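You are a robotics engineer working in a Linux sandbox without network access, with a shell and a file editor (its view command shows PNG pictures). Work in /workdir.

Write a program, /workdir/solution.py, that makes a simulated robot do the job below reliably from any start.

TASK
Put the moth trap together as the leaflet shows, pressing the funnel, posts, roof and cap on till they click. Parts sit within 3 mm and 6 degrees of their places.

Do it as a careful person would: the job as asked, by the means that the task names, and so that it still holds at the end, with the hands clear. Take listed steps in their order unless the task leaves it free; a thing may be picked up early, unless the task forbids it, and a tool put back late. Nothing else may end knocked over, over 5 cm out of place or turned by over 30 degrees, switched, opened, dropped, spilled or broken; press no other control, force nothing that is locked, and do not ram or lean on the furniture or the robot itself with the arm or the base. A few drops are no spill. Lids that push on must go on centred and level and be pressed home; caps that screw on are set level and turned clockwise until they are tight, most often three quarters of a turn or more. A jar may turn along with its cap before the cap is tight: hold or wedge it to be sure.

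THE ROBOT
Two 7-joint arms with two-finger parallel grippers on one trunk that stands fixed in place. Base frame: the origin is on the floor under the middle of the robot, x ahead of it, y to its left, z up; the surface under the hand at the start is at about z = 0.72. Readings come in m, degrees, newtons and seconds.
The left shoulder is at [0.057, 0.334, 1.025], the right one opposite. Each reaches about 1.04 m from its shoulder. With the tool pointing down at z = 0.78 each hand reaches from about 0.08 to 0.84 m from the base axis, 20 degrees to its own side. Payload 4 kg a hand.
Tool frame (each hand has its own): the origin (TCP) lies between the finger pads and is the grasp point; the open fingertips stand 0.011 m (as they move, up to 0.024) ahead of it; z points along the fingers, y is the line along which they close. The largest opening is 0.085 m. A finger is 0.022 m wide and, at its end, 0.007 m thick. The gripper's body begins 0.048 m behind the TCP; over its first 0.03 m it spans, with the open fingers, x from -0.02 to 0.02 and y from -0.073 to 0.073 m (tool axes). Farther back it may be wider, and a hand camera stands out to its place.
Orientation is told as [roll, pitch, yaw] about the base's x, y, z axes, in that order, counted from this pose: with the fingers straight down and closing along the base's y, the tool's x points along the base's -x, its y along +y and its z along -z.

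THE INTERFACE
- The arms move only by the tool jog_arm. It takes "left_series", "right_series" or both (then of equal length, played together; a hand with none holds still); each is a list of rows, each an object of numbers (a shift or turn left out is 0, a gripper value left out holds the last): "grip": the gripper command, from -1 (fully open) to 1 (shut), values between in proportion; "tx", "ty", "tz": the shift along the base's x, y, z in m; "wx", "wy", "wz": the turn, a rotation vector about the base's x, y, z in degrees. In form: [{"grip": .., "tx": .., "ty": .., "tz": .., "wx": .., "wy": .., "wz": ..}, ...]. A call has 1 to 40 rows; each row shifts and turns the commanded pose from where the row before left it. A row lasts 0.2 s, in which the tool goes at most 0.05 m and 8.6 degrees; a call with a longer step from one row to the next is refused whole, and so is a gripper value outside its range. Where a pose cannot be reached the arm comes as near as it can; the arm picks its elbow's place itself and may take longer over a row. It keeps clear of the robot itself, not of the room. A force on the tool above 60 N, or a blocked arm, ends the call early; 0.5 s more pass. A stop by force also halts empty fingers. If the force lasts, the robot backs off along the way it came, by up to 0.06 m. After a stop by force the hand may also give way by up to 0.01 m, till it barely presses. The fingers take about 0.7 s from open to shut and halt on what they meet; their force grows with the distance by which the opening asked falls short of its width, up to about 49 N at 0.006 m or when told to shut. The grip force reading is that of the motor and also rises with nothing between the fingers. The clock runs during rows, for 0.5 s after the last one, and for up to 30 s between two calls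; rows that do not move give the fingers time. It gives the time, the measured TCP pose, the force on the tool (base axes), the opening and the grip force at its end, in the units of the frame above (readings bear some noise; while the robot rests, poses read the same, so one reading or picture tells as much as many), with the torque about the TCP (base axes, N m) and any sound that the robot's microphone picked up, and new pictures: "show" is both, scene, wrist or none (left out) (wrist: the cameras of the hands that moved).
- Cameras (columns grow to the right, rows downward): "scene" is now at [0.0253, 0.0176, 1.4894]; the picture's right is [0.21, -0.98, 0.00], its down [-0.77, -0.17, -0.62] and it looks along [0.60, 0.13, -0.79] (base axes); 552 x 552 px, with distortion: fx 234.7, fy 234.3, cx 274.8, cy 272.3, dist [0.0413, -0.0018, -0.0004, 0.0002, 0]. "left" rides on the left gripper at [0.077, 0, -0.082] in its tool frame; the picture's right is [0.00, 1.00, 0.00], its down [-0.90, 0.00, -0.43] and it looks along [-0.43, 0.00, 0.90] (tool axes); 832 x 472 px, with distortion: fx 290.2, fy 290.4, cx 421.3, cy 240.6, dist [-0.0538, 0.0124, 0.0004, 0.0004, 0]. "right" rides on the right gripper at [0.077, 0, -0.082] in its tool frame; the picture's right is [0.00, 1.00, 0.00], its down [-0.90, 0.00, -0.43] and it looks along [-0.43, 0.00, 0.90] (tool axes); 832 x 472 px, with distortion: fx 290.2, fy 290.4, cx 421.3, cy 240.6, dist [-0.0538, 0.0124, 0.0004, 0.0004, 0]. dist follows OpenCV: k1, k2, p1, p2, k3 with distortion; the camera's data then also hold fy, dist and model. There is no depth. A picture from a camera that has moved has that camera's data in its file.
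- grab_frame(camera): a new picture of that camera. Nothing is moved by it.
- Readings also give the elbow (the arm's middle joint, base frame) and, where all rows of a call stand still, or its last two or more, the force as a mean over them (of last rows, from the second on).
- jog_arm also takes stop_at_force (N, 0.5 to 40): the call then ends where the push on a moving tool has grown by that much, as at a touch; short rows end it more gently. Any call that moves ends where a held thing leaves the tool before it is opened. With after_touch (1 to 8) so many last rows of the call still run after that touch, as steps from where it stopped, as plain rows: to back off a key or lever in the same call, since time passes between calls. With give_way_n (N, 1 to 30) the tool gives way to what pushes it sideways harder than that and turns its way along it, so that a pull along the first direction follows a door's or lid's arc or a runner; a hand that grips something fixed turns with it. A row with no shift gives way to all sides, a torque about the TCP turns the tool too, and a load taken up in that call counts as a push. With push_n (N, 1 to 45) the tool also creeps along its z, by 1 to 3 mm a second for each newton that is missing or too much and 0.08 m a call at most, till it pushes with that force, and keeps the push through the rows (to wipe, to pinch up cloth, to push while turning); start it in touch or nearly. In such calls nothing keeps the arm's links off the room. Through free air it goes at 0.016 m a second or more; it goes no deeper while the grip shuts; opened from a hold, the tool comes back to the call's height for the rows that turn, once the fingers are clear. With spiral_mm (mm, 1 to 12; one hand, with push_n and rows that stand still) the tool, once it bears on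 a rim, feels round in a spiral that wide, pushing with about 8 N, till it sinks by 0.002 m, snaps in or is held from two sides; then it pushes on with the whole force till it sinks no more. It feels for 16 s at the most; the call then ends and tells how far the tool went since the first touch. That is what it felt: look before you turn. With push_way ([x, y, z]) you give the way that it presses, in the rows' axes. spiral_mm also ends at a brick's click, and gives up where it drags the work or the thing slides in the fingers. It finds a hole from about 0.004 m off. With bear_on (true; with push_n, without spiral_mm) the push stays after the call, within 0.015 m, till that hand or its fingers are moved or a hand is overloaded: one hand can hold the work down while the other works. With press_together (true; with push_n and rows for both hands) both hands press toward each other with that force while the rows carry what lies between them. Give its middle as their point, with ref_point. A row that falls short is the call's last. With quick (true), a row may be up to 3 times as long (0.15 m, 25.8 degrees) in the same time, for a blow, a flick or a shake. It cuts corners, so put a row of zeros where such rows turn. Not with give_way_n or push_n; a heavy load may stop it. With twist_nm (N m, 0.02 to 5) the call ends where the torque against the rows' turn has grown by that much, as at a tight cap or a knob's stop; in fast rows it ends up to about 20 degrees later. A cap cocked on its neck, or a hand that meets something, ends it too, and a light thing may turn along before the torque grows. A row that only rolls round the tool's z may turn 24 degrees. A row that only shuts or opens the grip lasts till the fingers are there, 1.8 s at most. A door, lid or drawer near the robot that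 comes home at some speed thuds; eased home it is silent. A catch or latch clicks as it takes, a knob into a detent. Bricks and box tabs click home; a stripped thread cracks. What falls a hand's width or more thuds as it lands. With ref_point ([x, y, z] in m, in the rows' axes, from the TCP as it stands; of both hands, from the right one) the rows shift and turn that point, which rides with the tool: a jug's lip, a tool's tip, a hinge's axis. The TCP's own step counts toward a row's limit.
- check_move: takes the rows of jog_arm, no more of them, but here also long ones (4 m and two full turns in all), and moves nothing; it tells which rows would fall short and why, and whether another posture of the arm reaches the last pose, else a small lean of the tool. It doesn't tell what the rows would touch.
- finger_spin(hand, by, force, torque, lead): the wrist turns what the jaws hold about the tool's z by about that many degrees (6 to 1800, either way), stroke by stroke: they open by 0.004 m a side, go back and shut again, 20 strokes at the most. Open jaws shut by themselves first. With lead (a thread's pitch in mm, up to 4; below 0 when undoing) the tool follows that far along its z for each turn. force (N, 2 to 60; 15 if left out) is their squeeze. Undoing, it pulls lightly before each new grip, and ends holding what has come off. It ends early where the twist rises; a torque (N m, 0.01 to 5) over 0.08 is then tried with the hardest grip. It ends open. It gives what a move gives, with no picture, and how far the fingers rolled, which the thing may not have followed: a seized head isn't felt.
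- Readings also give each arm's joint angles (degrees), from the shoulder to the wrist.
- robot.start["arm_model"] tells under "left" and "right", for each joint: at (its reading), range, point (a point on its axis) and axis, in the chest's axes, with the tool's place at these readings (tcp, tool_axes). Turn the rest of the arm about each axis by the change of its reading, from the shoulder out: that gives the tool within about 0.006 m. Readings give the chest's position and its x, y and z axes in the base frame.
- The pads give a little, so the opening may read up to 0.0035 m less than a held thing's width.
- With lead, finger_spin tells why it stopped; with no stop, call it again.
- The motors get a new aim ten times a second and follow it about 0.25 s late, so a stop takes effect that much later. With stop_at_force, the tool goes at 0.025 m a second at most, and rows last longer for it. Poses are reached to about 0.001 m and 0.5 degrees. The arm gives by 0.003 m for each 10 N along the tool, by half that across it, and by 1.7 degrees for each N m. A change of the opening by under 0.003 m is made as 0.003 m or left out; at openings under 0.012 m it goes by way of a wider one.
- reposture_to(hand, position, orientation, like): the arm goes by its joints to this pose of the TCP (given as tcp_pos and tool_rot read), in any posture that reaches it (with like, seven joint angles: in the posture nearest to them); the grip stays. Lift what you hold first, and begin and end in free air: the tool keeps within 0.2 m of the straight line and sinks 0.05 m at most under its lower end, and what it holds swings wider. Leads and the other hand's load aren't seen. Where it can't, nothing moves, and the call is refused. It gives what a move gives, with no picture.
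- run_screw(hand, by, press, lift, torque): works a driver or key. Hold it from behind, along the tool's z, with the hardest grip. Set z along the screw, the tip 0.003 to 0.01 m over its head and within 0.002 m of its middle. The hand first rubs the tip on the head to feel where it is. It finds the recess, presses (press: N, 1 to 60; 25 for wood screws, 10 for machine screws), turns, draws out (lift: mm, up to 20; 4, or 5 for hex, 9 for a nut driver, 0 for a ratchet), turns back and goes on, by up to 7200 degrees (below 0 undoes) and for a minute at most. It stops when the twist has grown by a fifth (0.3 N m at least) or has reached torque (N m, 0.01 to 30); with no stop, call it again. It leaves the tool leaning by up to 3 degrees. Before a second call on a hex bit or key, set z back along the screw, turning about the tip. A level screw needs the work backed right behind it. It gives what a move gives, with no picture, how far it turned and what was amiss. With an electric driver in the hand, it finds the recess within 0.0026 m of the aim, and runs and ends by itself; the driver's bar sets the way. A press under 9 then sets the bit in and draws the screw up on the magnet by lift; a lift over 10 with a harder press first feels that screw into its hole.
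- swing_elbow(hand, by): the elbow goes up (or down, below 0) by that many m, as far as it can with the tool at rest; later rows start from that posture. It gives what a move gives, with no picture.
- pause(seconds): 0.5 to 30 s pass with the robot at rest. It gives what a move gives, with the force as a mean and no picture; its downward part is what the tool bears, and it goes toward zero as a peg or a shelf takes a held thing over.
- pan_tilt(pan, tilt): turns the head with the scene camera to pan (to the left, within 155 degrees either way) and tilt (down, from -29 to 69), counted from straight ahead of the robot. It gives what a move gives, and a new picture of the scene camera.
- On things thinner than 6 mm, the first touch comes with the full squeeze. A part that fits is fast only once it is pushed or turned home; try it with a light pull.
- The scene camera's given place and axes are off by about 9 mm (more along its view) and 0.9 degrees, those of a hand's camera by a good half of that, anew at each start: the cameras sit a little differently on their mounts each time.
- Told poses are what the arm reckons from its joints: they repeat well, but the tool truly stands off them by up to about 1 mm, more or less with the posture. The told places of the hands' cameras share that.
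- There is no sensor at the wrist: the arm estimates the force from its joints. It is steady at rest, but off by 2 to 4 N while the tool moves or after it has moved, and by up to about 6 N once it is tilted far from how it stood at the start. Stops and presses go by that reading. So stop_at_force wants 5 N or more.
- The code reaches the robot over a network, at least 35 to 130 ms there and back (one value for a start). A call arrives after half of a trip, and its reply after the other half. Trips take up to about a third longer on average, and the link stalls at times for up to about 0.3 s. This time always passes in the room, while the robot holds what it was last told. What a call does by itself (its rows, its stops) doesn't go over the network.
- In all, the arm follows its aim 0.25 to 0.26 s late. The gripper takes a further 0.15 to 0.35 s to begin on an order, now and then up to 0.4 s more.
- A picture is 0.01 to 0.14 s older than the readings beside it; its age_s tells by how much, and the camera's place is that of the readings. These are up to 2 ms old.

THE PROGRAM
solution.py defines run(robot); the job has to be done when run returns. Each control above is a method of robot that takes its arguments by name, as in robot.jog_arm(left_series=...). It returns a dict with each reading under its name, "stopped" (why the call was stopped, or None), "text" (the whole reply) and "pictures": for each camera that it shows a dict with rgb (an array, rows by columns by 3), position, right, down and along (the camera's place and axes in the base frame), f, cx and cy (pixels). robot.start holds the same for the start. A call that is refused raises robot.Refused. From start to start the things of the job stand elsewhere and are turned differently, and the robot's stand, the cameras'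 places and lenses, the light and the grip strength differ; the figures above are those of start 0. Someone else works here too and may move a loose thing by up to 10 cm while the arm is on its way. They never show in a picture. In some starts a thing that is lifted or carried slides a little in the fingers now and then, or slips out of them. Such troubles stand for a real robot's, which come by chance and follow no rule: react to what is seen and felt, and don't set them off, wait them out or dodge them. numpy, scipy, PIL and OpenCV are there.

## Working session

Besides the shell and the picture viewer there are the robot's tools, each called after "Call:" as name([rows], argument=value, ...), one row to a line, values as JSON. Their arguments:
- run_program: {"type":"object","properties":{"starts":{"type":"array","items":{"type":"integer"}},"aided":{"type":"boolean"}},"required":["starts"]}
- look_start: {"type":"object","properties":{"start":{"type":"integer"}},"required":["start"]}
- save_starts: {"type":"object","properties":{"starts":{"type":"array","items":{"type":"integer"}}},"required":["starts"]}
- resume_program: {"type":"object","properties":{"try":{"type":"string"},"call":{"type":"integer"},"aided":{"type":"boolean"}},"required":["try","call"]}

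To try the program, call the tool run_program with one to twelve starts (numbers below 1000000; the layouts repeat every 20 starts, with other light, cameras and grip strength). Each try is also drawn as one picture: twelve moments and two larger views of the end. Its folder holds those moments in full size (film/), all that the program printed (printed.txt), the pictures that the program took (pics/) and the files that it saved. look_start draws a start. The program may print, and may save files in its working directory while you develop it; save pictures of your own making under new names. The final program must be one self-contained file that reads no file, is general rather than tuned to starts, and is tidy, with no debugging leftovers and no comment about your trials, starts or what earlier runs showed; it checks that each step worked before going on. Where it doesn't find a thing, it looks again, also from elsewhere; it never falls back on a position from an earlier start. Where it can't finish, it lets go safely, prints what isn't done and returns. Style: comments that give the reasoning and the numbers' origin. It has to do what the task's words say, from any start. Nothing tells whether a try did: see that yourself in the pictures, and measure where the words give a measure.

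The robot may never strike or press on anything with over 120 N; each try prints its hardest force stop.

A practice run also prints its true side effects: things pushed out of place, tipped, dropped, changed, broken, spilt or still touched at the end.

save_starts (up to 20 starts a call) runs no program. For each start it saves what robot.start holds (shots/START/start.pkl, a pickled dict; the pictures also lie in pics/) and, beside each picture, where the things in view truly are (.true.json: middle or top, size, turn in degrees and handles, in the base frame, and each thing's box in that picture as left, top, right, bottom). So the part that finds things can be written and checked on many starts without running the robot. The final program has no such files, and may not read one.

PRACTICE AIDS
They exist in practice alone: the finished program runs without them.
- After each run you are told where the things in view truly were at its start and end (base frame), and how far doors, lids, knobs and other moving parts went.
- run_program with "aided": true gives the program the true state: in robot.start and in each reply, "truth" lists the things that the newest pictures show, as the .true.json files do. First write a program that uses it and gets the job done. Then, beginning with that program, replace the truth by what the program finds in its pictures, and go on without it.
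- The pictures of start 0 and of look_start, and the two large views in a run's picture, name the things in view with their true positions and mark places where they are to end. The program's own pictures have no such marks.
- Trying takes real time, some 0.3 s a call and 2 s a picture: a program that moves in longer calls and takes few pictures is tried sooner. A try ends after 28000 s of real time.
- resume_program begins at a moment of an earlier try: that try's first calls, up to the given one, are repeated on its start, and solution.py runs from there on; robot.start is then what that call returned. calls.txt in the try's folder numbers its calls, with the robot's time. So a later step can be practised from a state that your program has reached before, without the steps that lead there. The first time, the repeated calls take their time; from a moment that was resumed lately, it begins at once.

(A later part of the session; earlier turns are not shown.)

View /workdir/runs/043_start164/film.png

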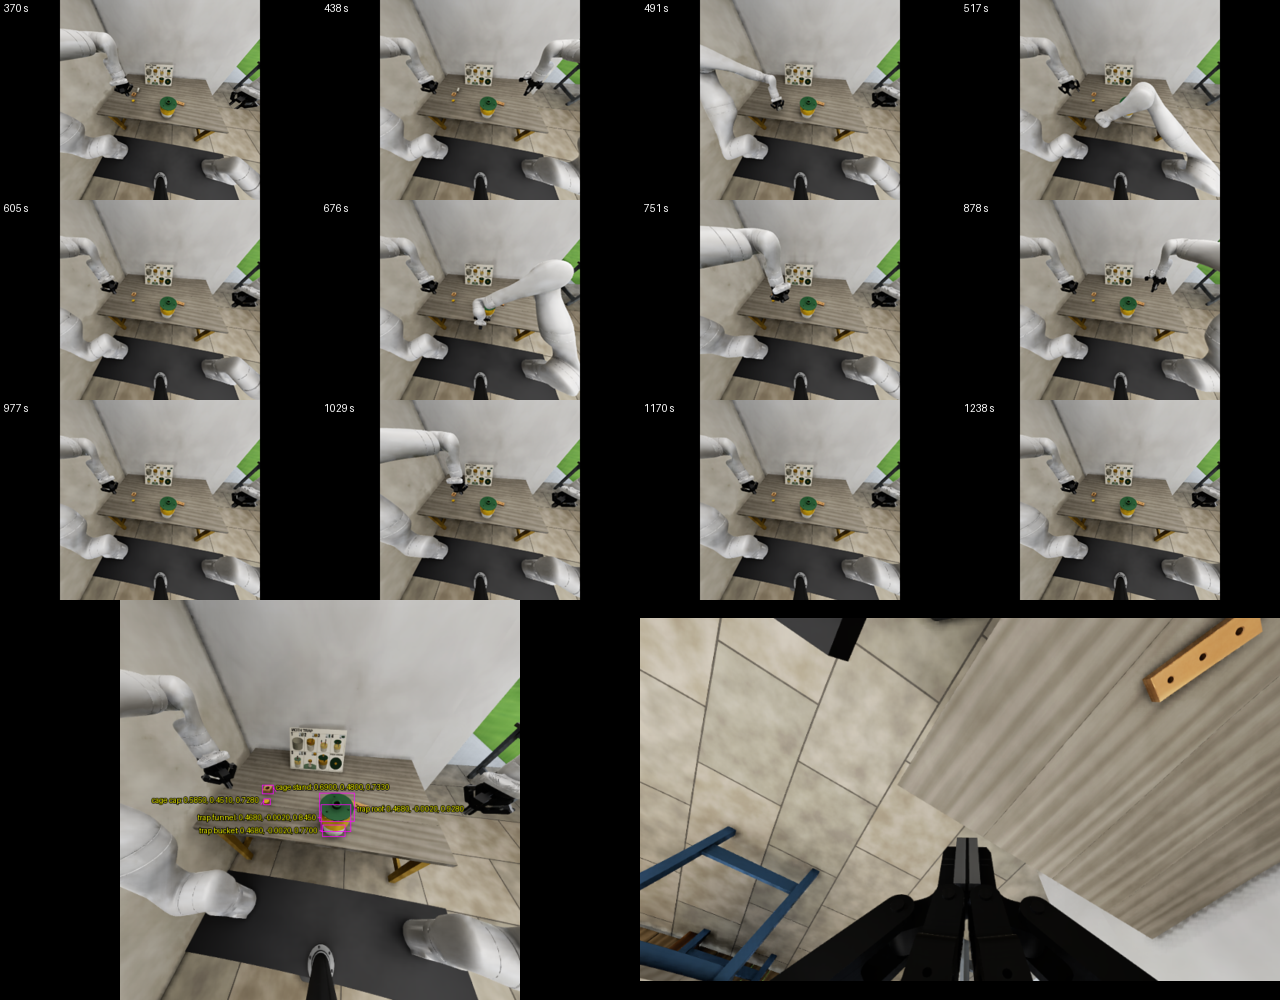

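```bash
cd /workdir && wc -l solution.py src/*.py && grep -n "def open_spots" -A32 src/f_plan.py && grep -n "open_spots" src/*.py
```

```text
  1686 solution.py
    96 src/a_head.py
   219 src/b_shapes.py
   321 src/c_vision.py
   205 src/d_find.py
   242 src/e_hand.py
   126 src/f_plan.py
   493 src/g_job.py
  3388 total
101:def open_spots(columns, shape):
102-    """The most open places to the right of, before and to the left of the robot, if there is room
103-    for the shape to stand or lie."""
104-    best = [max(spots((0.42, 0.62), (y - 0.13, y + 0.13)), key=lambda spot: room_at(spot, columns))
105-            for y in (-0.26, 0, 0.26)]
106-    return [spot for spot in best
107-            if room_at(spot, columns) > max(shape.radius, shape.height / 2) + 0.015]
108-
109-
110-def stretch(hands, spot):
111-    """How far the farther shoulder is. Up to 0.6 m, both hands can stand upright over the cap."""
112-    return max(norm(spot[:2] - hand.shoulder[:2]) for hand in hands)
113-
114-
115-def working_spot(hands, trap, columns):
116-    """A free place for the trap that is within easy reach of both arms, if there is one."""
117-    def cost(spot):
118-        room = room_at(spot, columns) - BUCKET.radius
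119-        return ((max(0.07 - room, 0) / 0.015) ** 2         # 70 mm is half the hand's width
120-                + (max(stretch(hands, spot) - 0.53, 0) / 0.025) ** 2
121-                + norm(spot - trap.T[:3, 3]) / 0.2)
122-
123-    free = [spot for spot in spots((0.38, 0.6), (-0.16, 0.17))
124-            if room_at(spot, columns) > BUCKET.radius + 0.025]
125-    return min(free, key=cost, default=None)
126-
src/f_plan.py:101:def open_spots(columns, shape):
src/g_job.py:231:                    for spot in open_spots(self.columns(thing), part.shape)]
```

```bash
cd /workdir; cat dev/build.sh
```

```text
#!/bin/bash
# build.sh [extra files]: development build; build.sh -f: final build (lines ending in '# DEV' dropped)
cd /workdir
if [ "$1" = "-f" ]; then cat src/*.py | grep -v '# DEV$' | sed -e :a -e '/^\n*$/{$d;N;ba' -e '}' > solution.py
else cat src/*.py "$@" dev/dbg.py > solution.py; fi
python -m py_compile solution.py && wc -l solution.py
```

```bash
cd /workdir && sed -n 1,330p solution.py
```

```text
"""Put the moth trap together: bucket, funnel, three posts, roof, lure cage, cap.

Parts are found by fitting models of their round outlines to the hand cameras' pictures. Just
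before a part goes in, both it and the trap are measured again, because the trap slides easily
and a part may have shifted in the fingers. Lengths are in m, angles in degrees, forces in N.
"""
import contextlib
import copy
import functools
import itertools
from dataclasses import dataclass, replace

import cv2
import numpy as np
from numpy.linalg import inv, norm
from scipy.ndimage import gaussian_filter1d, label, map_coordinates
from scipy.optimize import minimize
from scipy.spatial.transform import Rotation, Slerp

TABLE = 0.72                        # height of the work top, as the task gives it
WIDEST = 0.085                      # the jaws' largest opening (task)
UP = np.array([0.0, 0.0, 1.0])
DOWNWARD = np.diag([-1.0, 1.0, -1.0])       # the tool's axes at roll = pitch = yaw = 0


class Setback(Exception):
    """A step did not work, but it can be begun again after a fresh look."""


class Lost(Setback):
    """The part has left the fingers."""


class OutOfReach(Setback):
    """The arm fell short of its goal, though nothing was in its way."""


# ---------------------------------------------------------------------------------- poses

def pose(rotation=np.eye(3), place=(0, 0, 0)):
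    T = np.eye(4)
    T[:3, :3], T[:3, 3] = rotation, place
    return T


def shift(*place):
    return pose(place=place)


def rotation(vector):
    return cv2.Rodrigues(np.radians(np.asarray(vector, float)))[0]


def turn(x=0.0, y=0.0, z=0.0):
    return pose(rotation([x, y, z]))


def rotation_vector(R):
    return Rotation.from_matrix(R).as_rotvec(degrees=True)


def apply(T, points):
    return np.asarray(points) @ T[:3, :3].T + T[:3, 3]


def unit(v):
    return v / np.maximum(norm(v, axis=-1, keepdims=True), 1e-12)


def angle_between(a, b):
    return np.degrees(np.arccos(np.clip(unit(a) @ unit(b), -1, 1)))


def swing(a, b):
    """Rotation vector of the shortest turn from direction a to direction b."""
    axis = np.cross(a, b)
    return (unit(axis) if norm(axis) > 1e-9 else np.array([1.0, 0, 0])) * angle_between(a, b)


def heading(v):
    return np.degrees(np.arctan2(v[1], v[0]))


def wrapped(angle, period=360):
    return (angle + period / 2) % period - period / 2


def tool_pose(place, yaw, lean=(0, 0, 0)):
    return pose(rotation(lean) @ rotation([0, 0, yaw]) @ DOWNWARD, place)


def yaw_and_lean(T):
    """The inverse of tool_pose."""
    lean = swing(-UP, T[:3, 2])
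    return heading((rotation(-lean) @ T[:3, :3] @ DOWNWARD)[:, 0]), lean


# ------------------------------------------------------------------------------- the parts

YELLOW, GREEN, WHITE, ORANGE, HIDDEN = range(5)


class Shape:
    """Cylinders along the z axis, and the circles that show on their faces."""

    def __init__(self, solids, circles=(), keyed=False, two_way=False, scale=0.001):
        in_metres = np.array([1] + [scale] * 5)
        # colour, x, y, radius, foot, top
        self.solids = np.reshape(solids, (-1, 6)) * in_metres
        # colour, x, y, radius (below 0 on an underside), height, 1 if lighter within or else -1
        self.circles = np.reshape(circles, (-1, 6)) * np.r_[in_metres[:5], 1]
        self.keyed = keyed      # whether it has the three sockets or holes that give it a turn
        self.two_way = two_way  # whether it has the same outline with its ends swapped
        self.colour = int(self.solids[self.solids[:, 3].argmax(), 0])
        self.radius, self.height = self.solids[:, 3].max(), self.solids[:, 5].max()

    def joined(self, other, place):
        x, y, z = place
        return Shape(np.r_[self.solids, other.solids + [0, x, y, 0, z, z]],
                     np.r_[self.circles, other.circles + [0, x, y, 0, z, 0]], keyed=True, scale=1)

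    def about(self, middle, turn):
        """The pose that has its middle at a place."""
        return pose(turn, middle) @ shift(0, 0, -self.height / 2)

    @functools.cache
    def ring_samples(self, spacing):
        """Rows of point, tangent, colour, radius and sign along all circles; rims have sign 0.
        Small circles get more than their share of points, and large ones fewer."""
        rims = [(*solid[:4], z, 0) for solid in self.solids for z in solid[4:]]
        return np.array([
            (x + radius * np.cos(a), y + radius * np.sin(a), z, -np.sin(a), np.cos(a), 0,
             colour, radius, sign) for colour, x, y, radius, z, sign in [*self.circles, *rims]
            for count in [int(np.clip(6 * abs(radius), 0.04, 0.3) / spacing)]
            for a in np.linspace(0, 2 * np.pi, count, endpoint=False)])

    def flank_samples(self, eye, spacing):
        """The same along the lines where the cylinders' flanks turn away from the eye."""
        rows = []
        for (colour, x, y, radius, foot, top), side in itertools.product(self.solids, (1, -1)):
            away = np.hypot(eye[0] - x, eye[1] - y)
            if away > 1.2 * radius:
                a = np.arctan2(eye[1] - y, eye[0] - x) + side * np.arccos(radius / away)
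                x, y = x + radius * np.cos(a), y + radius * np.sin(a)
                rows += [(x, y, z, 0, 0, 1, colour, radius, 0)
                         for z in np.arange(foot + 0.001, top, spacing)]
        return np.reshape(rows, (-1, 9))

    def distance(self, points):
        """How far the points are from the nearest cylinder; 0 within one."""
        _, x, y, radius, foot, top = self.solids.T
        px, py, pz = points.T[..., None]
        beside, beyond = np.hypot(px - x, py - y) - radius, np.maximum(foot - pz, pz - top)
        return np.hypot(np.maximum(beside, 0), np.maximum(beyond, 0)).min(-1)

    def entry(self, eye, rays, shrink=0.0):
        """How far each ray goes until it enters each cylinder; infinity if it passes by."""
        _, x, y, radius, foot, top = self.solids.T
        off, flat, rise = eye[:2] - np.c_[x, y], rays[:, :2], rays[:, 2:] + 1e-12
        a = np.sum(flat ** 2, 1, keepdims=True) + 1e-12
        middle = -flat @ off.T / a
        square = middle ** 2 - (np.sum(off ** 2, 1) - (radius - shrink) ** 2) / a
        half = np.sqrt(np.abs(square))
        ends = (foot + shrink - eye[2]) / rise, (top - shrink - eye[2]) / rise
        near = np.maximum(middle - half, np.minimum(*ends))
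        far = np.minimum(middle + half, np.maximum(*ends))
        return np.where((square > 0) & (near < far) & (far > 0), near, np.inf)


# Sizes in mm from the middle of each part's foot, as measured in close pictures of the parts.
SOCKETS = [59 * rotation([0, 0, angle])[:2, 0] for angle in (0, 120, 240)]
BUCKET = Shape([(WHITE, 0, 0, 66, 0, 96), (WHITE, 0, 0, 72, 96, 100)],
               [(WHITE, 0, 0, 72, 100, 1), (WHITE, 0, 0, 69, 100, -1)])
FUNNEL = Shape([(YELLOW, 0, 0, 76, 0, 55)] + [(YELLOW, *s, 9.3, 55, 68.3) for s in SOCKETS],
               [(YELLOW, 0, 0, 44, 55, -1)] + [(YELLOW, *s, 4.3, 67, -1) for s in SOCKETS]
               + [(YELLOW, *s, 9, 68.3, 1) for s in SOCKETS], keyed=True)
POST = Shape([(GREEN, 0, 0, 2.8, 0, 61), (GREEN, 0, 0, 4, 2, 59), (GREEN, 0, 0, 6.5, 12.5, 48.5)],
             two_way=True)
ROOF = Shape([(GREEN, 0, 0, 81.5, 0, 6), (GREEN, 0, 0, 22, 6, 25)],
             [(GREEN, 0, 0, 21.8, 25, 1), (GREEN, 0, 0, 13.6, 24, -1)]
             + [(GREEN, *s, 4.6, 6, -1) for s in SOCKETS], keyed=True)
CAGE = Shape([(WHITE, 0, 0, 13.25, 0, 51), (WHITE, 0, 0, 17.5, 51, 66), (WHITE, 0, 0, 14, 66, 72)],
             [(WHITE, 0, 0, 10.5, 72, -1)])
CAP = Shape([(YELLOW, 0, 0, 18.5, 0, 16)], [(YELLOW, 0, 0, -14.3, 0, -1)], two_way=True)


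class Thing:
    """A shape at a pose. `doubt` holds the likely errors of that pose: three shifts and three
    turns in the axes of `pivot`, or in the base's axes about the thing's middle. Without one, the
    thing rests at a known height and slope, which are off only by the arm's own error."""

    def __init__(self, shape, T=np.eye(4), doubt=None, pivot=None):
        self.shape, self.T, self.pivot = shape, T, pivot
        self.rest = (T[2, 3], T[2, 2]) if doubt is None else None
        self.doubt = np.array((0.02, 0.02, 0.0007, 0.2, 0.2, 10) if doubt is None else doubt)
        self.propped = False                    # whether it leans on something or lies on top of it
        self.agreement = self.edges_seen = 0    # the share and number of its edges that were found

    def level(self):
        """Put a resting thing back as it rests, so that errors do not add up from fit to fit."""
        if self.rest:
            (height, rise), axis = self.rest, self.T[:3, 2]
            wanted = np.r_[unit(axis[:2]) * np.sqrt(max(1 - rise ** 2, 0)), rise]
            self.T = self.shape.about(self.middle, rotation(swing(axis, wanted)) @ self.T[:3, :3])
            self.T[2, 3] = height

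    def moved(self, T):
        return Thing(self.shape, T @ self.T, None if self.rest else self.doubt,
                     None if self.pivot is None else T @ self.pivot)

    def reversed(self):
        """The same with its ends swapped."""
        other = Thing(self.shape, self.T @ shift(0, 0, self.shape.height) @ turn(x=180))
        other.propped = self.propped
        return other

    @property
    def middle(self):
        return apply(self.T, UP * self.shape.height / 2)

    @property
    def merit(self):
        return self.edges_seen * self.agreement ** 2

    @property
    def lies(self):
        return self.T[2, 2] < 0.7

    def distance(self, points):
        return self.shape.distance(apply(inv(self.T), points))

    def entry(self, eye, rays, shrink=0.0):
        return self.shape.entry(apply(inv(self.T), eye), rays @ self.T[:3, :3], shrink)

    def columns(self):
        """Upright columns (x, y, radius, top) from the table up that hold all of it."""
        _, x, y, radius, foot, top = self.shape.solids.T
        if not self.lies:
            tops = apply(self.T, np.c_[x, y, top])
            return np.c_[tops[:, :2], radius, tops[:, 2] + radius * norm(self.T[:2, 2])]
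        axis = apply(self.T, np.linspace(0, self.shape.height, 5)[:, None] * UP)
        return np.c_[axis[:, :2], np.full(5, self.shape.radius), axis[:, 2] + self.shape.radius]


def lying(shape, height, slope=0):
    """A shape on its side with its middle at that height, every 15 degrees round."""
    return [Thing(shape, turn(z=yaw) @ shape.about(UP * height, rotation([0, 90 - slope, 0])))
            for yaw in range(0, 180 if shape.two_way else 360, 15)]


def turned(frames, step):
    return [turn(z=yaw) @ frame for frame in frames for yaw in range(0, 360, step)]


@dataclass(eq=False)
class Part:
    """How a part may be found, held and fitted."""
    name: str
    shape: Shape
    grips: list                 # frames of the places to hold: z along them, y across the jaws
    width: float                # what the jaws close on
    floor: float                # the lowest that a fingertip may go on it
    seat: tuple = (0, 0, 0)     # its foot in the finished trap, from the bucket's foot
    depth: float = 0.0          # how far above its seat it rests if it misses the opening
    face: tuple = ()            # the jaws' gap and the height at which their tips can press on it
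    clicks: bool = True
    upright: Thing = None       # how it stands on the table, if not simply on its foot
    fallen: tuple = ()          # how it may lie on the table after a fall

    def held_otherwise(self):
        """For a part that has fallen awkwardly: the funnel by a boss from any side, any other from
        end to end, which needs no room between it and something tall beside it."""
        if self.shape is FUNNEL:
            return replace(self, grips=[grip @ turn(z=yaw) for grip in self.grips
                                        for yaw in (-30, -15, 15, 30)])
        middle = shift(0, 0, self.shape.height / 2) @ turn(x=90)
        return replace(self, grips=turned([middle, middle @ turn(z=180)], 90),
                       width=self.shape.height, floor=-1)


def parts_in_order():
    """The bucket, then the other parts in the leaflet's order. The heights follow from the sizes
    above: each seat is where the part's shoulder meets the one below it."""
    def all_round(height):
        return turned([shift(0, 0, height)], 15)

    def from_either_end(shape, height):
        return all_round(height) + [Thing(shape).reversed().T @ grip for grip in all_round(height)]

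    # The bucket is held by its wall, which leans out by 5.7 degrees.
    wall = [shift(0, 0.0693, 0.088) @ turn(x=-5.7) @ turn(z=yaw) for yaw in (0, 180)]
    # The funnel is too wide for the jaws. A boss closed on radially bears its weight squarely.
    boss = [shift(0.059, 0, 0.062) @ turn(z=yaw) for yaw in (90, 270)]
    # The cage is held by its collar. If it has fallen over, the hand may lean towards either end.
    collar = turned([shift(0, 0, 0.06), shift(0, 0, 0.06) @ turn(x=180)], 15)
    # The rack hides a post's lower pin and holds it 7.5 mm off the table.
    racked = Shape(np.maximum(POST.solids, [0, 0, 0, 0, 0.0125, 0]), scale=1)
    posts = [Part(f'post {k + 1}', POST, from_either_end(POST, 0.04), width=0.013, floor=0.022,
                  seat=(*socket / 1000, 0.147), depth=0.012, face=(0, 0.061),
                  upright=Thing(racked, shift(0, 0, 0.0075)),
                  fallen=lying(POST, 0.0065)) for k, socket in enumerate(SOCKETS)]
    return [
        Part('bucket', BUCKET, turned(wall, 20), width=0.004, floor=0.07),
        Part('funnel', FUNNEL, turned(boss, 120), width=0.019, floor=0.0568,
             seat=(0, 0, 0.091), depth=0.009, face=(WIDEST, 0.055)),
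        *posts,
        Part('roof', ROOF, all_round(0.017), width=0.044, floor=0.0085,
             seat=(0, 0, 0.1953), depth=0.0125, face=(0.028, 0.025)),
        Part('lure cage', CAGE, collar, width=0.035, floor=0.0525,
             seat=(0, 0, 0.168), depth=0.052, face=(0.021, 0.072), clicks=False,
             fallen=lying(CAGE, 0.0163, slope=4.9)),        # on its collar and its tip
        Part('cap', CAP, from_either_end(CAP, 0.009), width=0.037, floor=0.002,
             seat=(0, 0, 0.234), depth=0.006, face=(0, 0.016),
             fallen=lying(CAP, 0.0185))]


# ---------------------------------------------------------------------------------- seeing

# Weights of red, green and blue. The first three mixes rise across the outline of a yellow, green
# or white part, the next three across the holes and steps on its faces. The last is brightness.
MIXES = np.float32([[0.4, 0.4, -0.8], [-1, 0.5, 0], [0, 0, 0],
                    [0.5, 0.5, -0.3], [-1, 1.5, 0], [0.3, 0.5, 0.2]])
BRIGHTNESS = 5


def fingertip(gap):
    """How far the fingertips stand ahead of the TCP; the linkage swings them back as it opens."""
    return np.interp(gap, [0, 0.015, 0.04, 0.06, 0.085], [0.0237, 0.024, 0.0223, 0.0189, 0.0107])
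```

```bash
cd /workdir && cat src/f_plan.py src/e_hand.py
```

```text
# -------------------------------------------------------------------------------- planning

TABLE_TOP = [(0, 0, 9, TABLE)]      # as a column
# Leans of the hand about its jaws' line, the least first. Costs below are in no unit: 1 stands for
# a slight drawback, such as a lean of 15 degrees.
TILTS = (0, 12, -12, 22, -22, 33, -33, 45, -45, 57, -57, 68, -68, 78, -78, 90, -90)


@dataclass
class Plan:
    """A way to bring a thing to a goal. `grasp` is the tool's pose in the thing's axes."""
    cost: float
    part: Part
    thing: Thing
    hand: Hand
    grasp: np.ndarray
    goal: np.ndarray


def workable(tool):
    """The jaws stay level, and the hand leans about their line by 60 degrees at most."""
    return abs(tool[2, 1]) < 0.2 and tool[2, 2] < -0.5


def grasps(part, thing):
    """Tool poses in the part's axes, with the grip 11 mm behind the fingertips if there is room."""
    tip = fingertip(part.width)
    corners = [(0.011, 0, tip), (-0.011, 0, tip)]
    ground = max(rim_spheres(thing)[:, 2].min() + 0.001, TABLE) if thing.propped else TABLE
    for grip, tilt in itertools.product(part.grips, TILTS):
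        grasp = grip @ turn(y=tilt) @ pose(DOWNWARD) @ shift(0, 0, 0.011 - tip)
        tool = thing.T @ raised(grasp, max(part.floor - apply(grasp, corners)[:, 2].min(), 0))
        if workable(tool):
            lowest = apply(tool, corners)[:, 2].min()
            yield inv(thing.T) @ raised(tool, max(ground + 0.0018 - lowest, 0))


def crowding(T, spheres, columns):
    """A cost that begins 25 mm from the nearest column and is infinite within 1.5 mm of it."""
    room = clearance(T, spheres, columns)
    return np.inf if room < 0.0015 else (max(0.025 - room, 0) / 0.01) ** 2


def leaflet_cost(T, spheres, x):
    """The leaflet stands behind the parts and leans back by about 20 degrees. It is taken to begin
    at x, or at 0.72 if that is farther: no part of the hand should go beyond that."""
    centres = apply(T, spheres[:, :3])
    beyond = centres[:, 0] + spheres[:, 3] - max(x, 0.72) - 0.3 * (centres[:, 2] - TABLE)
    return (max(beyond.max(), 0) / 0.01) ** 2


def effort(hand, T, rise):
    """Cost of working at a pose and at `rise` above it. An upright hand sees and aims best. Where
    the step has gone wrong before, it is better tried from another side."""
    failures = sum(norm(T[:3, 3] - other[:3, 3]) < 0.1 and norm(T[:3, :3] - other[:3, :3]) < 0.9
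                   for other in hand.failed_at)         # turned by less than 37 degrees
    return (hand.strain(T) + hand.strain(raised(T, rise)) + 3 * failures
            + (angle_between(T[:3, 2], -UP) / 15) ** 2)


def placements(hand, part, grasp, goals, columns):
    """(cost, goal) for the goals at which this hand can put the part, the cheapest first."""
    spheres = hand_spheres(part.width + OPENING)[20:]       # the fingers belong next to the seat
    columns = np.r_[columns, TABLE_TOP]
    costs = [(effort(hand, tool, part.depth + 0.025), tool, goal)
             for goal in goals if workable(tool := goal @ grasp)]
    costs = [(cost + crowding(tool, spheres, columns) + leaflet_cost(tool, spheres, goal[0, 3]),
              goal) for cost, tool, goal in costs if cost < np.inf]
    return sorted((entry for entry in costs if entry[0] < np.inf), key=lambda entry: entry[0])


def plans(hands, part, thing, goals, columns):
    """The ways to take the thing and put it at one of the goals, from the easiest 60 grasps."""
    spheres = hand_spheres(part.width + OPENING)
    picks = []
    for grasp in grasps(part, thing):
        tool = thing.T @ grasp
        body = apply(tool, spheres[20:, :3])
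        if (np.minimum(thing.distance(body), body[:, 2] - TABLE) - spheres[20:, 3]).min() > 0.005:
            cost = (crowding(tool, spheres, columns)
                    + leaflet_cost(tool, spheres, thing.middle[0] + part.shape.radius + 0.025))
            picks += [(cost + effort(hand, tool, 0.08), hand, grasp) for hand in hands]
    found = []
    for cost, hand, grasp in sorted(picks, key=lambda pick: pick[0]):
        if cost < np.inf and len(found) < 60:
            found += [Plan(cost + more, part, thing, hand, grasp, goal)
                      for more, goal in placements(hand, part, grasp, goals, columns)[:1]]
    return found


def room_at(spot, columns):
    return (norm(columns[:, :2] - spot[:2], axis=1) - columns[:, 2]).min()


def spots(x_range, y_range):
    return [np.array([x, y, TABLE])
            for x in np.arange(*x_range, 0.01) for y in np.arange(*y_range, 0.01)]


def open_spots(columns, shape):
    """The most open places to the right of, before and to the left of the robot, if there is room
    for the shape to stand or lie."""
    best = [max(spots((0.42, 0.62), (y - 0.13, y + 0.13)), key=lambda spot: room_at(spot, columns))
            for y in (-0.26, 0, 0.26)]
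    return [spot for spot in best
            if room_at(spot, columns) > max(shape.radius, shape.height / 2) + 0.015]


def stretch(hands, spot):
    """How far the farther shoulder is. Up to 0.6 m, both hands can stand upright over the cap."""
    return max(norm(spot[:2] - hand.shoulder[:2]) for hand in hands)


def working_spot(hands, trap, columns):
    """A free place for the trap that is within easy reach of both arms, if there is one."""
    def cost(spot):
        room = room_at(spot, columns) - BUCKET.radius
        return ((max(0.07 - room, 0) / 0.015) ** 2         # 70 mm is half the hand's width
                + (max(stretch(hands, spot) - 0.53, 0) / 0.025) ** 2
                + norm(spot - trap.T[:3, 3]) / 0.2)

    free = [spot for spot in spots((0.38, 0.6), (-0.16, 0.17))
            if room_at(spot, columns) > BUCKET.radius + 0.025]
    return min(free, key=cost, default=None)


# ---------------------------------------------------------------------------------- moving

HOME_JOINTS = [-44, 13, -30, 93, 7, 76, 138]    # elbow up; as either arm reads them at home
OPENING = 0.024     # the jaws come down 12 mm clear of either side of a part


def hand_spheres(gap):
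    """Spheres (x, y, z, radius) that fill the hand, in the tool's axes, as the other hand's camera
    sees it. The first 12 are the fingertips, and the next 8 the rest of the fingers."""
    half, tip = min(gap, WIDEST) / 2, fingertip(gap)
    spheres = [(x, side * (half + 0.0035), tip - back, 0.0035)
               for x in (-0.0075, 0, 0.0075) for side in (1, -1) for back in (0.0035, 0.012)]
    spheres += [(0, side * (half + out), tip - back, radius) for side in (1, -1)
                for out, back, radius in ((0.007, 0.015, 0.007), (0.006, 0.028, 0.011),
                                          (0.009, 0.046, 0.014), (0.027, 0.049, 0.009))]
    spheres += [(0, y, -0.066, 0.021) for y in np.linspace(-0.055, 0.055, 6)]      # the body
    spheres += [(0, 0, z, 0.044) for z in np.arange(-0.115, -0.35, -0.04)]         # the wrist
    spheres += [(0.065, y, -0.15, 0.027) for y in (-0.025, 0.025)]                 # its housing
    spheres += [(0.05, 0, -0.11, 0.02), (0.08, 0, -0.09, 0.024)]                   # the camera
    return np.array(spheres + [(-0.043, 0, -0.1, 0.026)])                          # a box behind it


def rim_spheres(thing):
    """Points round the rims of a thing, as spheres without size."""
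    angles = np.radians(np.arange(0, 360, 30))
    points = [(x + radius * np.cos(a), y + radius * np.sin(a), z)
              for _, x, y, radius, *ends in thing.shape.solids for z in ends for a in angles]
    return np.c_[apply(thing.T, points), np.zeros(len(points))]


def beside_and_above(T, spheres, columns):
    """How far each sphere's middle is outside each column's flank, and above its top."""
    centres = apply(T, spheres[:, :3])[:, None]
    return (norm(centres[..., :2] - columns[:, :2], axis=2) - columns[:, 2],
            centres[..., 2] - columns[:, 3])


def clearance(T, spheres, columns):
    beside, above = beside_and_above(T, spheres, columns)
    return (np.hypot(np.maximum(beside, 0), np.maximum(above, 0)) - spheres[:, 3:]).min()


def raised(T, height):
    return shift(0, 0, height) @ T


def step_between(a, b):
    values = *(b[:3, 3] - a[:3, 3]), *rotation_vector(b[:3, :3] @ a[:3, :3].T)
    return dict(zip(('tx', 'ty', 'tz', 'wx', 'wy', 'wz'), map(float, values)))


def rows_along(poses, stride):
    """Rows through the poses that start and end gently, within `stride` and 7 degrees a row."""
    poses = np.array(poses)
    turns = Rotation.from_matrix(poses[:, :3, :3])
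    lengths = np.hypot(norm(np.diff(poses[:, :3, 3], axis=0), axis=1) / stride,
                       np.degrees((turns[1:] * turns[:-1].inv()).magnitude()) / 7)
    at = np.r_[0, np.cumsum(lengths + 1e-6)]
    time = np.linspace(0, 1, int(1.5 * at[-1]) + 2)     # the top speed is 1.5 times the mean
    wanted = np.minimum(time * time * (3 - 2 * time), 1) * at[-1]
    places = np.stack([np.interp(wanted, at, poses[:, k, 3]) for k in range(3)], 1)
    path = [pose(R, place) for R, place in zip(Slerp(at, turns)(wanted).as_matrix(), places)]
    return [step_between(a, b) for a, b in zip(path, path[1:])]


class Hand:
    """One arm with its gripper and camera."""

    def __init__(self, robot, side):
        self.robot, self.side = robot, side
        self.outward = 1 if side == 'left' else -1
        self.shoulder = np.array([0.057, 0.334 * self.outward, 1.025])
        self.home = tool_pose((0.42, 0.46 * self.outward, 1.05), 55 * self.outward)
        self.held = None        # the Thing in the fingers, in the tool's axes
        self.taken_at = None    # the tool's pose where it could be put back
        self.least_gap = 0.0    # a smaller gap means that it is gone
        self.clicks = 0
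        self.failed_at = []     # the tool's poses at which the present step went wrong
        self.read(robot.start)
        picture = robot.start['pictures'][side]
        axes = Rotation.from_matrix(np.c_[picture['right'], picture['down'], picture['along']])
        self.mount = self.told_mount = inv(self.tool) @ pose(axes.as_matrix(), picture['position'])
        self.calibrated = False
        self.agreement = self.edges_seen = 0    # how well its pads fitted the picture

    def read(self, reply):
        angles = Rotation.from_euler('xyz', reply[self.side + '_tool_rot'], degrees=True)
        self.tool = pose(angles.as_matrix() @ DOWNWARD, reply[self.side + '_tcp_pos'])
        self.gap, self.joints = reply[self.side + '_finger_gap'], reply[self.side + '_joint angles']
        self.force = reply.get(self.side + '_mean force', reply[self.side + '_wrist_force'])
        self.listen(reply)
        if self.held and ('left the tool' in (reply['stopped'] or '') or self.gap < self.least_gap):
            self.held = None
            raise Lost('it slipped out of the fingers')
        return reply['stopped']

    def listen(self, reply):
        self.clicks += sum(line.count('snap') + line.count('click')
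                           for line in reply['text'].splitlines() if 'heard' in line)

    def jog(self, rows, **options):
        """Play the rows; returns why they were stopped, if they were."""
        for first in range(0, len(rows), 40):
            series = {self.side + '_series': rows[first:first + 40]}
            stopped = self.read(self.robot.jog_arm(**series, **options))
            if stopped:
                return stopped

    def look(self):
        reply = self.robot.grab_frame(camera=self.side)
        self.listen(reply)
        return View(reply['pictures'][self.side], self)

    def set_gap(self, gap):
        self.jog([{'grip': float(np.clip(1 - 2 * gap / WIDEST, -1, 1))}])

    def unfold(self):
        """Go home by the joints, with the elbow up and the wrist on the branch that `posture`
        assumes. If the robot finds no way there, roll the wrist to mid-range and ask again."""
        for _ in range(2):
            try:
                return self.read(self.robot.reposture_to(
                    hand=self.side, position=self.home[:3, 3].tolist(),
                    orientation=[0, 0, 55 * self.outward], like=HOME_JOINTS))
            except self.robot.Refused:
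                rolled = self.tool @ turn(z=-self.outward * self.joints[6])
                self.jog(rows_along([self.tool, rolled], 0.02))

    def go_home(self, columns):
        """The arm picks its elbow's place itself, and may drift into a posture with little room."""
        with contextlib.suppress(OutOfReach):
            if norm(self.tool[:3, 3] - self.home[:3, 3]) > 0.02:
                self.travel(self.home, columns)
        if np.abs(np.subtract(self.joints, HOME_JOINTS)).max() > 45:
            note('unfold', self.side, self.joints)  # DEV
            self.unfold()

    def posture(self, T):
        """With the elbow up: the wrist's distance from the shoulder, its bend, and its roll from
        the end stop. Upper arm 0.421, forearm 0.314 and hand 0.31 are from the arm's model."""
        pointing = T[:3, 2]
        span = T[:3, 3] - 0.3095 * pointing - self.shoulder
        reach = norm(span)
        cosine = np.clip((0.421 ** 2 + reach ** 2 - 0.314 ** 2) / (2 * 0.421 * reach), -1, 1)
        upward = unit(UP - span * span[2] / reach ** 2)
        forearm = span - 0.421 * (cosine * span / reach + np.sqrt(1 - cosine ** 2) * upward)
        roll = self.outward * heading((-forearm @ T[:3, 0], -forearm @ T[:3, 1]))
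        return reach, angle_between(forearm, pointing), (roll + 10) % 360 - 10

    def strain(self, T):
        """How awkward a pose is: 0 to about 5, or infinite near the limits of the elbow and the
        wrist in the arm's model. Fully stretched, the wrist is 0.735 from the shoulder."""
        reach, bend, roll = self.posture(T)
        if not (0.31 < reach < 0.724 and 12 < bend < 112 and 8 < roll < 340):
            return np.inf
        return ((max(reach - 0.62, 0) / 0.05) ** 2 + ((roll - 90) / 120) ** 2
                + max(30 - roll, 0) / 20)

    def unwound(self, T):
        """Place, yaw and lean, with the yaw counted so that the wrist never passes its stop."""
        yaw, lean = yaw_and_lean(T)
        about = heading(T[:3, 3] - self.shoulder) + self.outward * self.posture(T)[2]
        return np.r_[T[:3, 3], about + wrapped(yaw - about), lean]

    def route(self, start, goal, spheres, columns):
        """Three legs: straight up, over all columns with 20 mm to spare, straight down."""
        ends = np.linspace(self.unwound(start), self.unwound(goal), 25)
        poses = [tool_pose(end[:3], end[3], end[4:]) for end in ends]
        lifts = np.zeros(25)
        for k, T in enumerate(poses):
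            beside, above = beside_and_above(T, spheres, columns)
            lifts[k] = np.max(0.02 + spheres[:, 3:] - above, initial=0,
                              where=beside < spheres[:, 3:] + 0.025)
        # A string pulled tight over the needed heights makes a smooth arch.
        for i, j in itertools.combinations(range(25), 2):
            lifts[i:j + 1] = np.maximum(lifts[i:j + 1], np.linspace(lifts[i], lifts[j], j - i + 1))
        arch = [raised(T, lift) for T, lift in zip(poses, lifts)]
        return [[start, arch[0]], arch, [arch[-1], goal]]

    def spheres(self, gap=None, held=None):
        held = held or self.held
        own = hand_spheres(self.gap if gap is None else gap)
        return np.r_[own, rim_spheres(held)] if held else own

    def can_follow(self, stops):
        ends = np.concatenate([np.linspace(self.unwound(a), self.unwound(b), 8)[1:]
                               for a, b in zip([self.tool, *stops], stops)])
        poses = [tool_pose(end[:3], end[3], end[4:]) for end in ends]
        rows = [step_between(a, b) for a, b in zip([self.tool, *poses], poses)]
        return 'fall short' not in self.robot.check_move(**{self.side + '_series': rows})['text']

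    def travel(self, goal, columns, floor=TABLE + CAGE.height):
        """Someone may have moved things, so as a rule keep above the tallest of the small parts."""
        legs = self.route(self.tool, goal, self.spheres(), np.r_[columns, [(0, 0, 9, floor)]])
        stride = 0.03 if self.held else 0.045       # a row may be 0.05 long; a load goes slower
        self.follow([row for leg in legs for row in rows_along(leg, stride)], goal)

    def move(self, goal, stride=0.02):
        self.follow(rows_along([self.tool, goal], stride), goal)

    def follow(self, rows, goal):
        if stopped := self.jog(rows):
            raise Setback(stopped)
        if norm(self.tool[:3, 3] - goal[:3, 3]) > 0.01:
            raise OutOfReach(f'the {self.side} arm did not get where it was sent')

    def settle(self, goal, point):
        """The joints stick by up to 1 mm; correct until a point of the tool is within 0.25 mm."""
        self.move(goal)
        for _ in range(4):
            off = apply(goal, point) - apply(self.tool, point)
            askew = rotation_vector(goal[:3, :3] @ self.tool[:3, :3].T)
            if norm(off[:2]) < 0.00025 and norm(askew) < 0.4:
                break
            self.jog([step_between(self.tool, goal)])

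    def feel_down(self, distance):
        """Go down until something pushes back with 6 N; less would be within the force's error."""
        count = int(distance / 0.002) + 1
        return self.jog([{'tz': -distance / count}] * count, stop_at_force=6)

    def press(self):
        """Push down harder step by step until it clicks, and ease off. The arm gives by 3 mm for
        10 N, push fits take up to 45 N, and the robot stops by itself at 60 N (task). A hand that
        sinks by 6 mm bears on nothing firm, or slides along what it holds."""
        clicks, pushed, top = self.clicks, 0.0, self.tool[2, 3]
        while self.clicks == clicks and self.force[2] < 51 and top - self.tool[2, 3] < 0.006:
            step = 0.003 if self.force[2] < 40 else 0.0015
            if self.jog([{'tz': -step / 2}] * 2 + [{}] * 2):
                return
            pushed += step
            note('press', pushed * 1000, (top - self.tool[2, 3]) * 1000, self.force, self.clicks - clicks)  # DEV
        self.jog([{'tz': (pushed - (top - self.tool[2, 3])) / 4}] * 4)

    def let_go(self):
        """Open and rise straight up, until the fingers are 20 mm above what they held."""
        held, self.held = self.held.moved(self.tool), None
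        self.set_gap(self.gap + OPENING)
        lowest = apply(self.tool, self.spheres()[:, :3])[:, 2].min()
        self.move(raised(self.tool, held.columns()[:, 3].max() + 0.02 - lowest))
```

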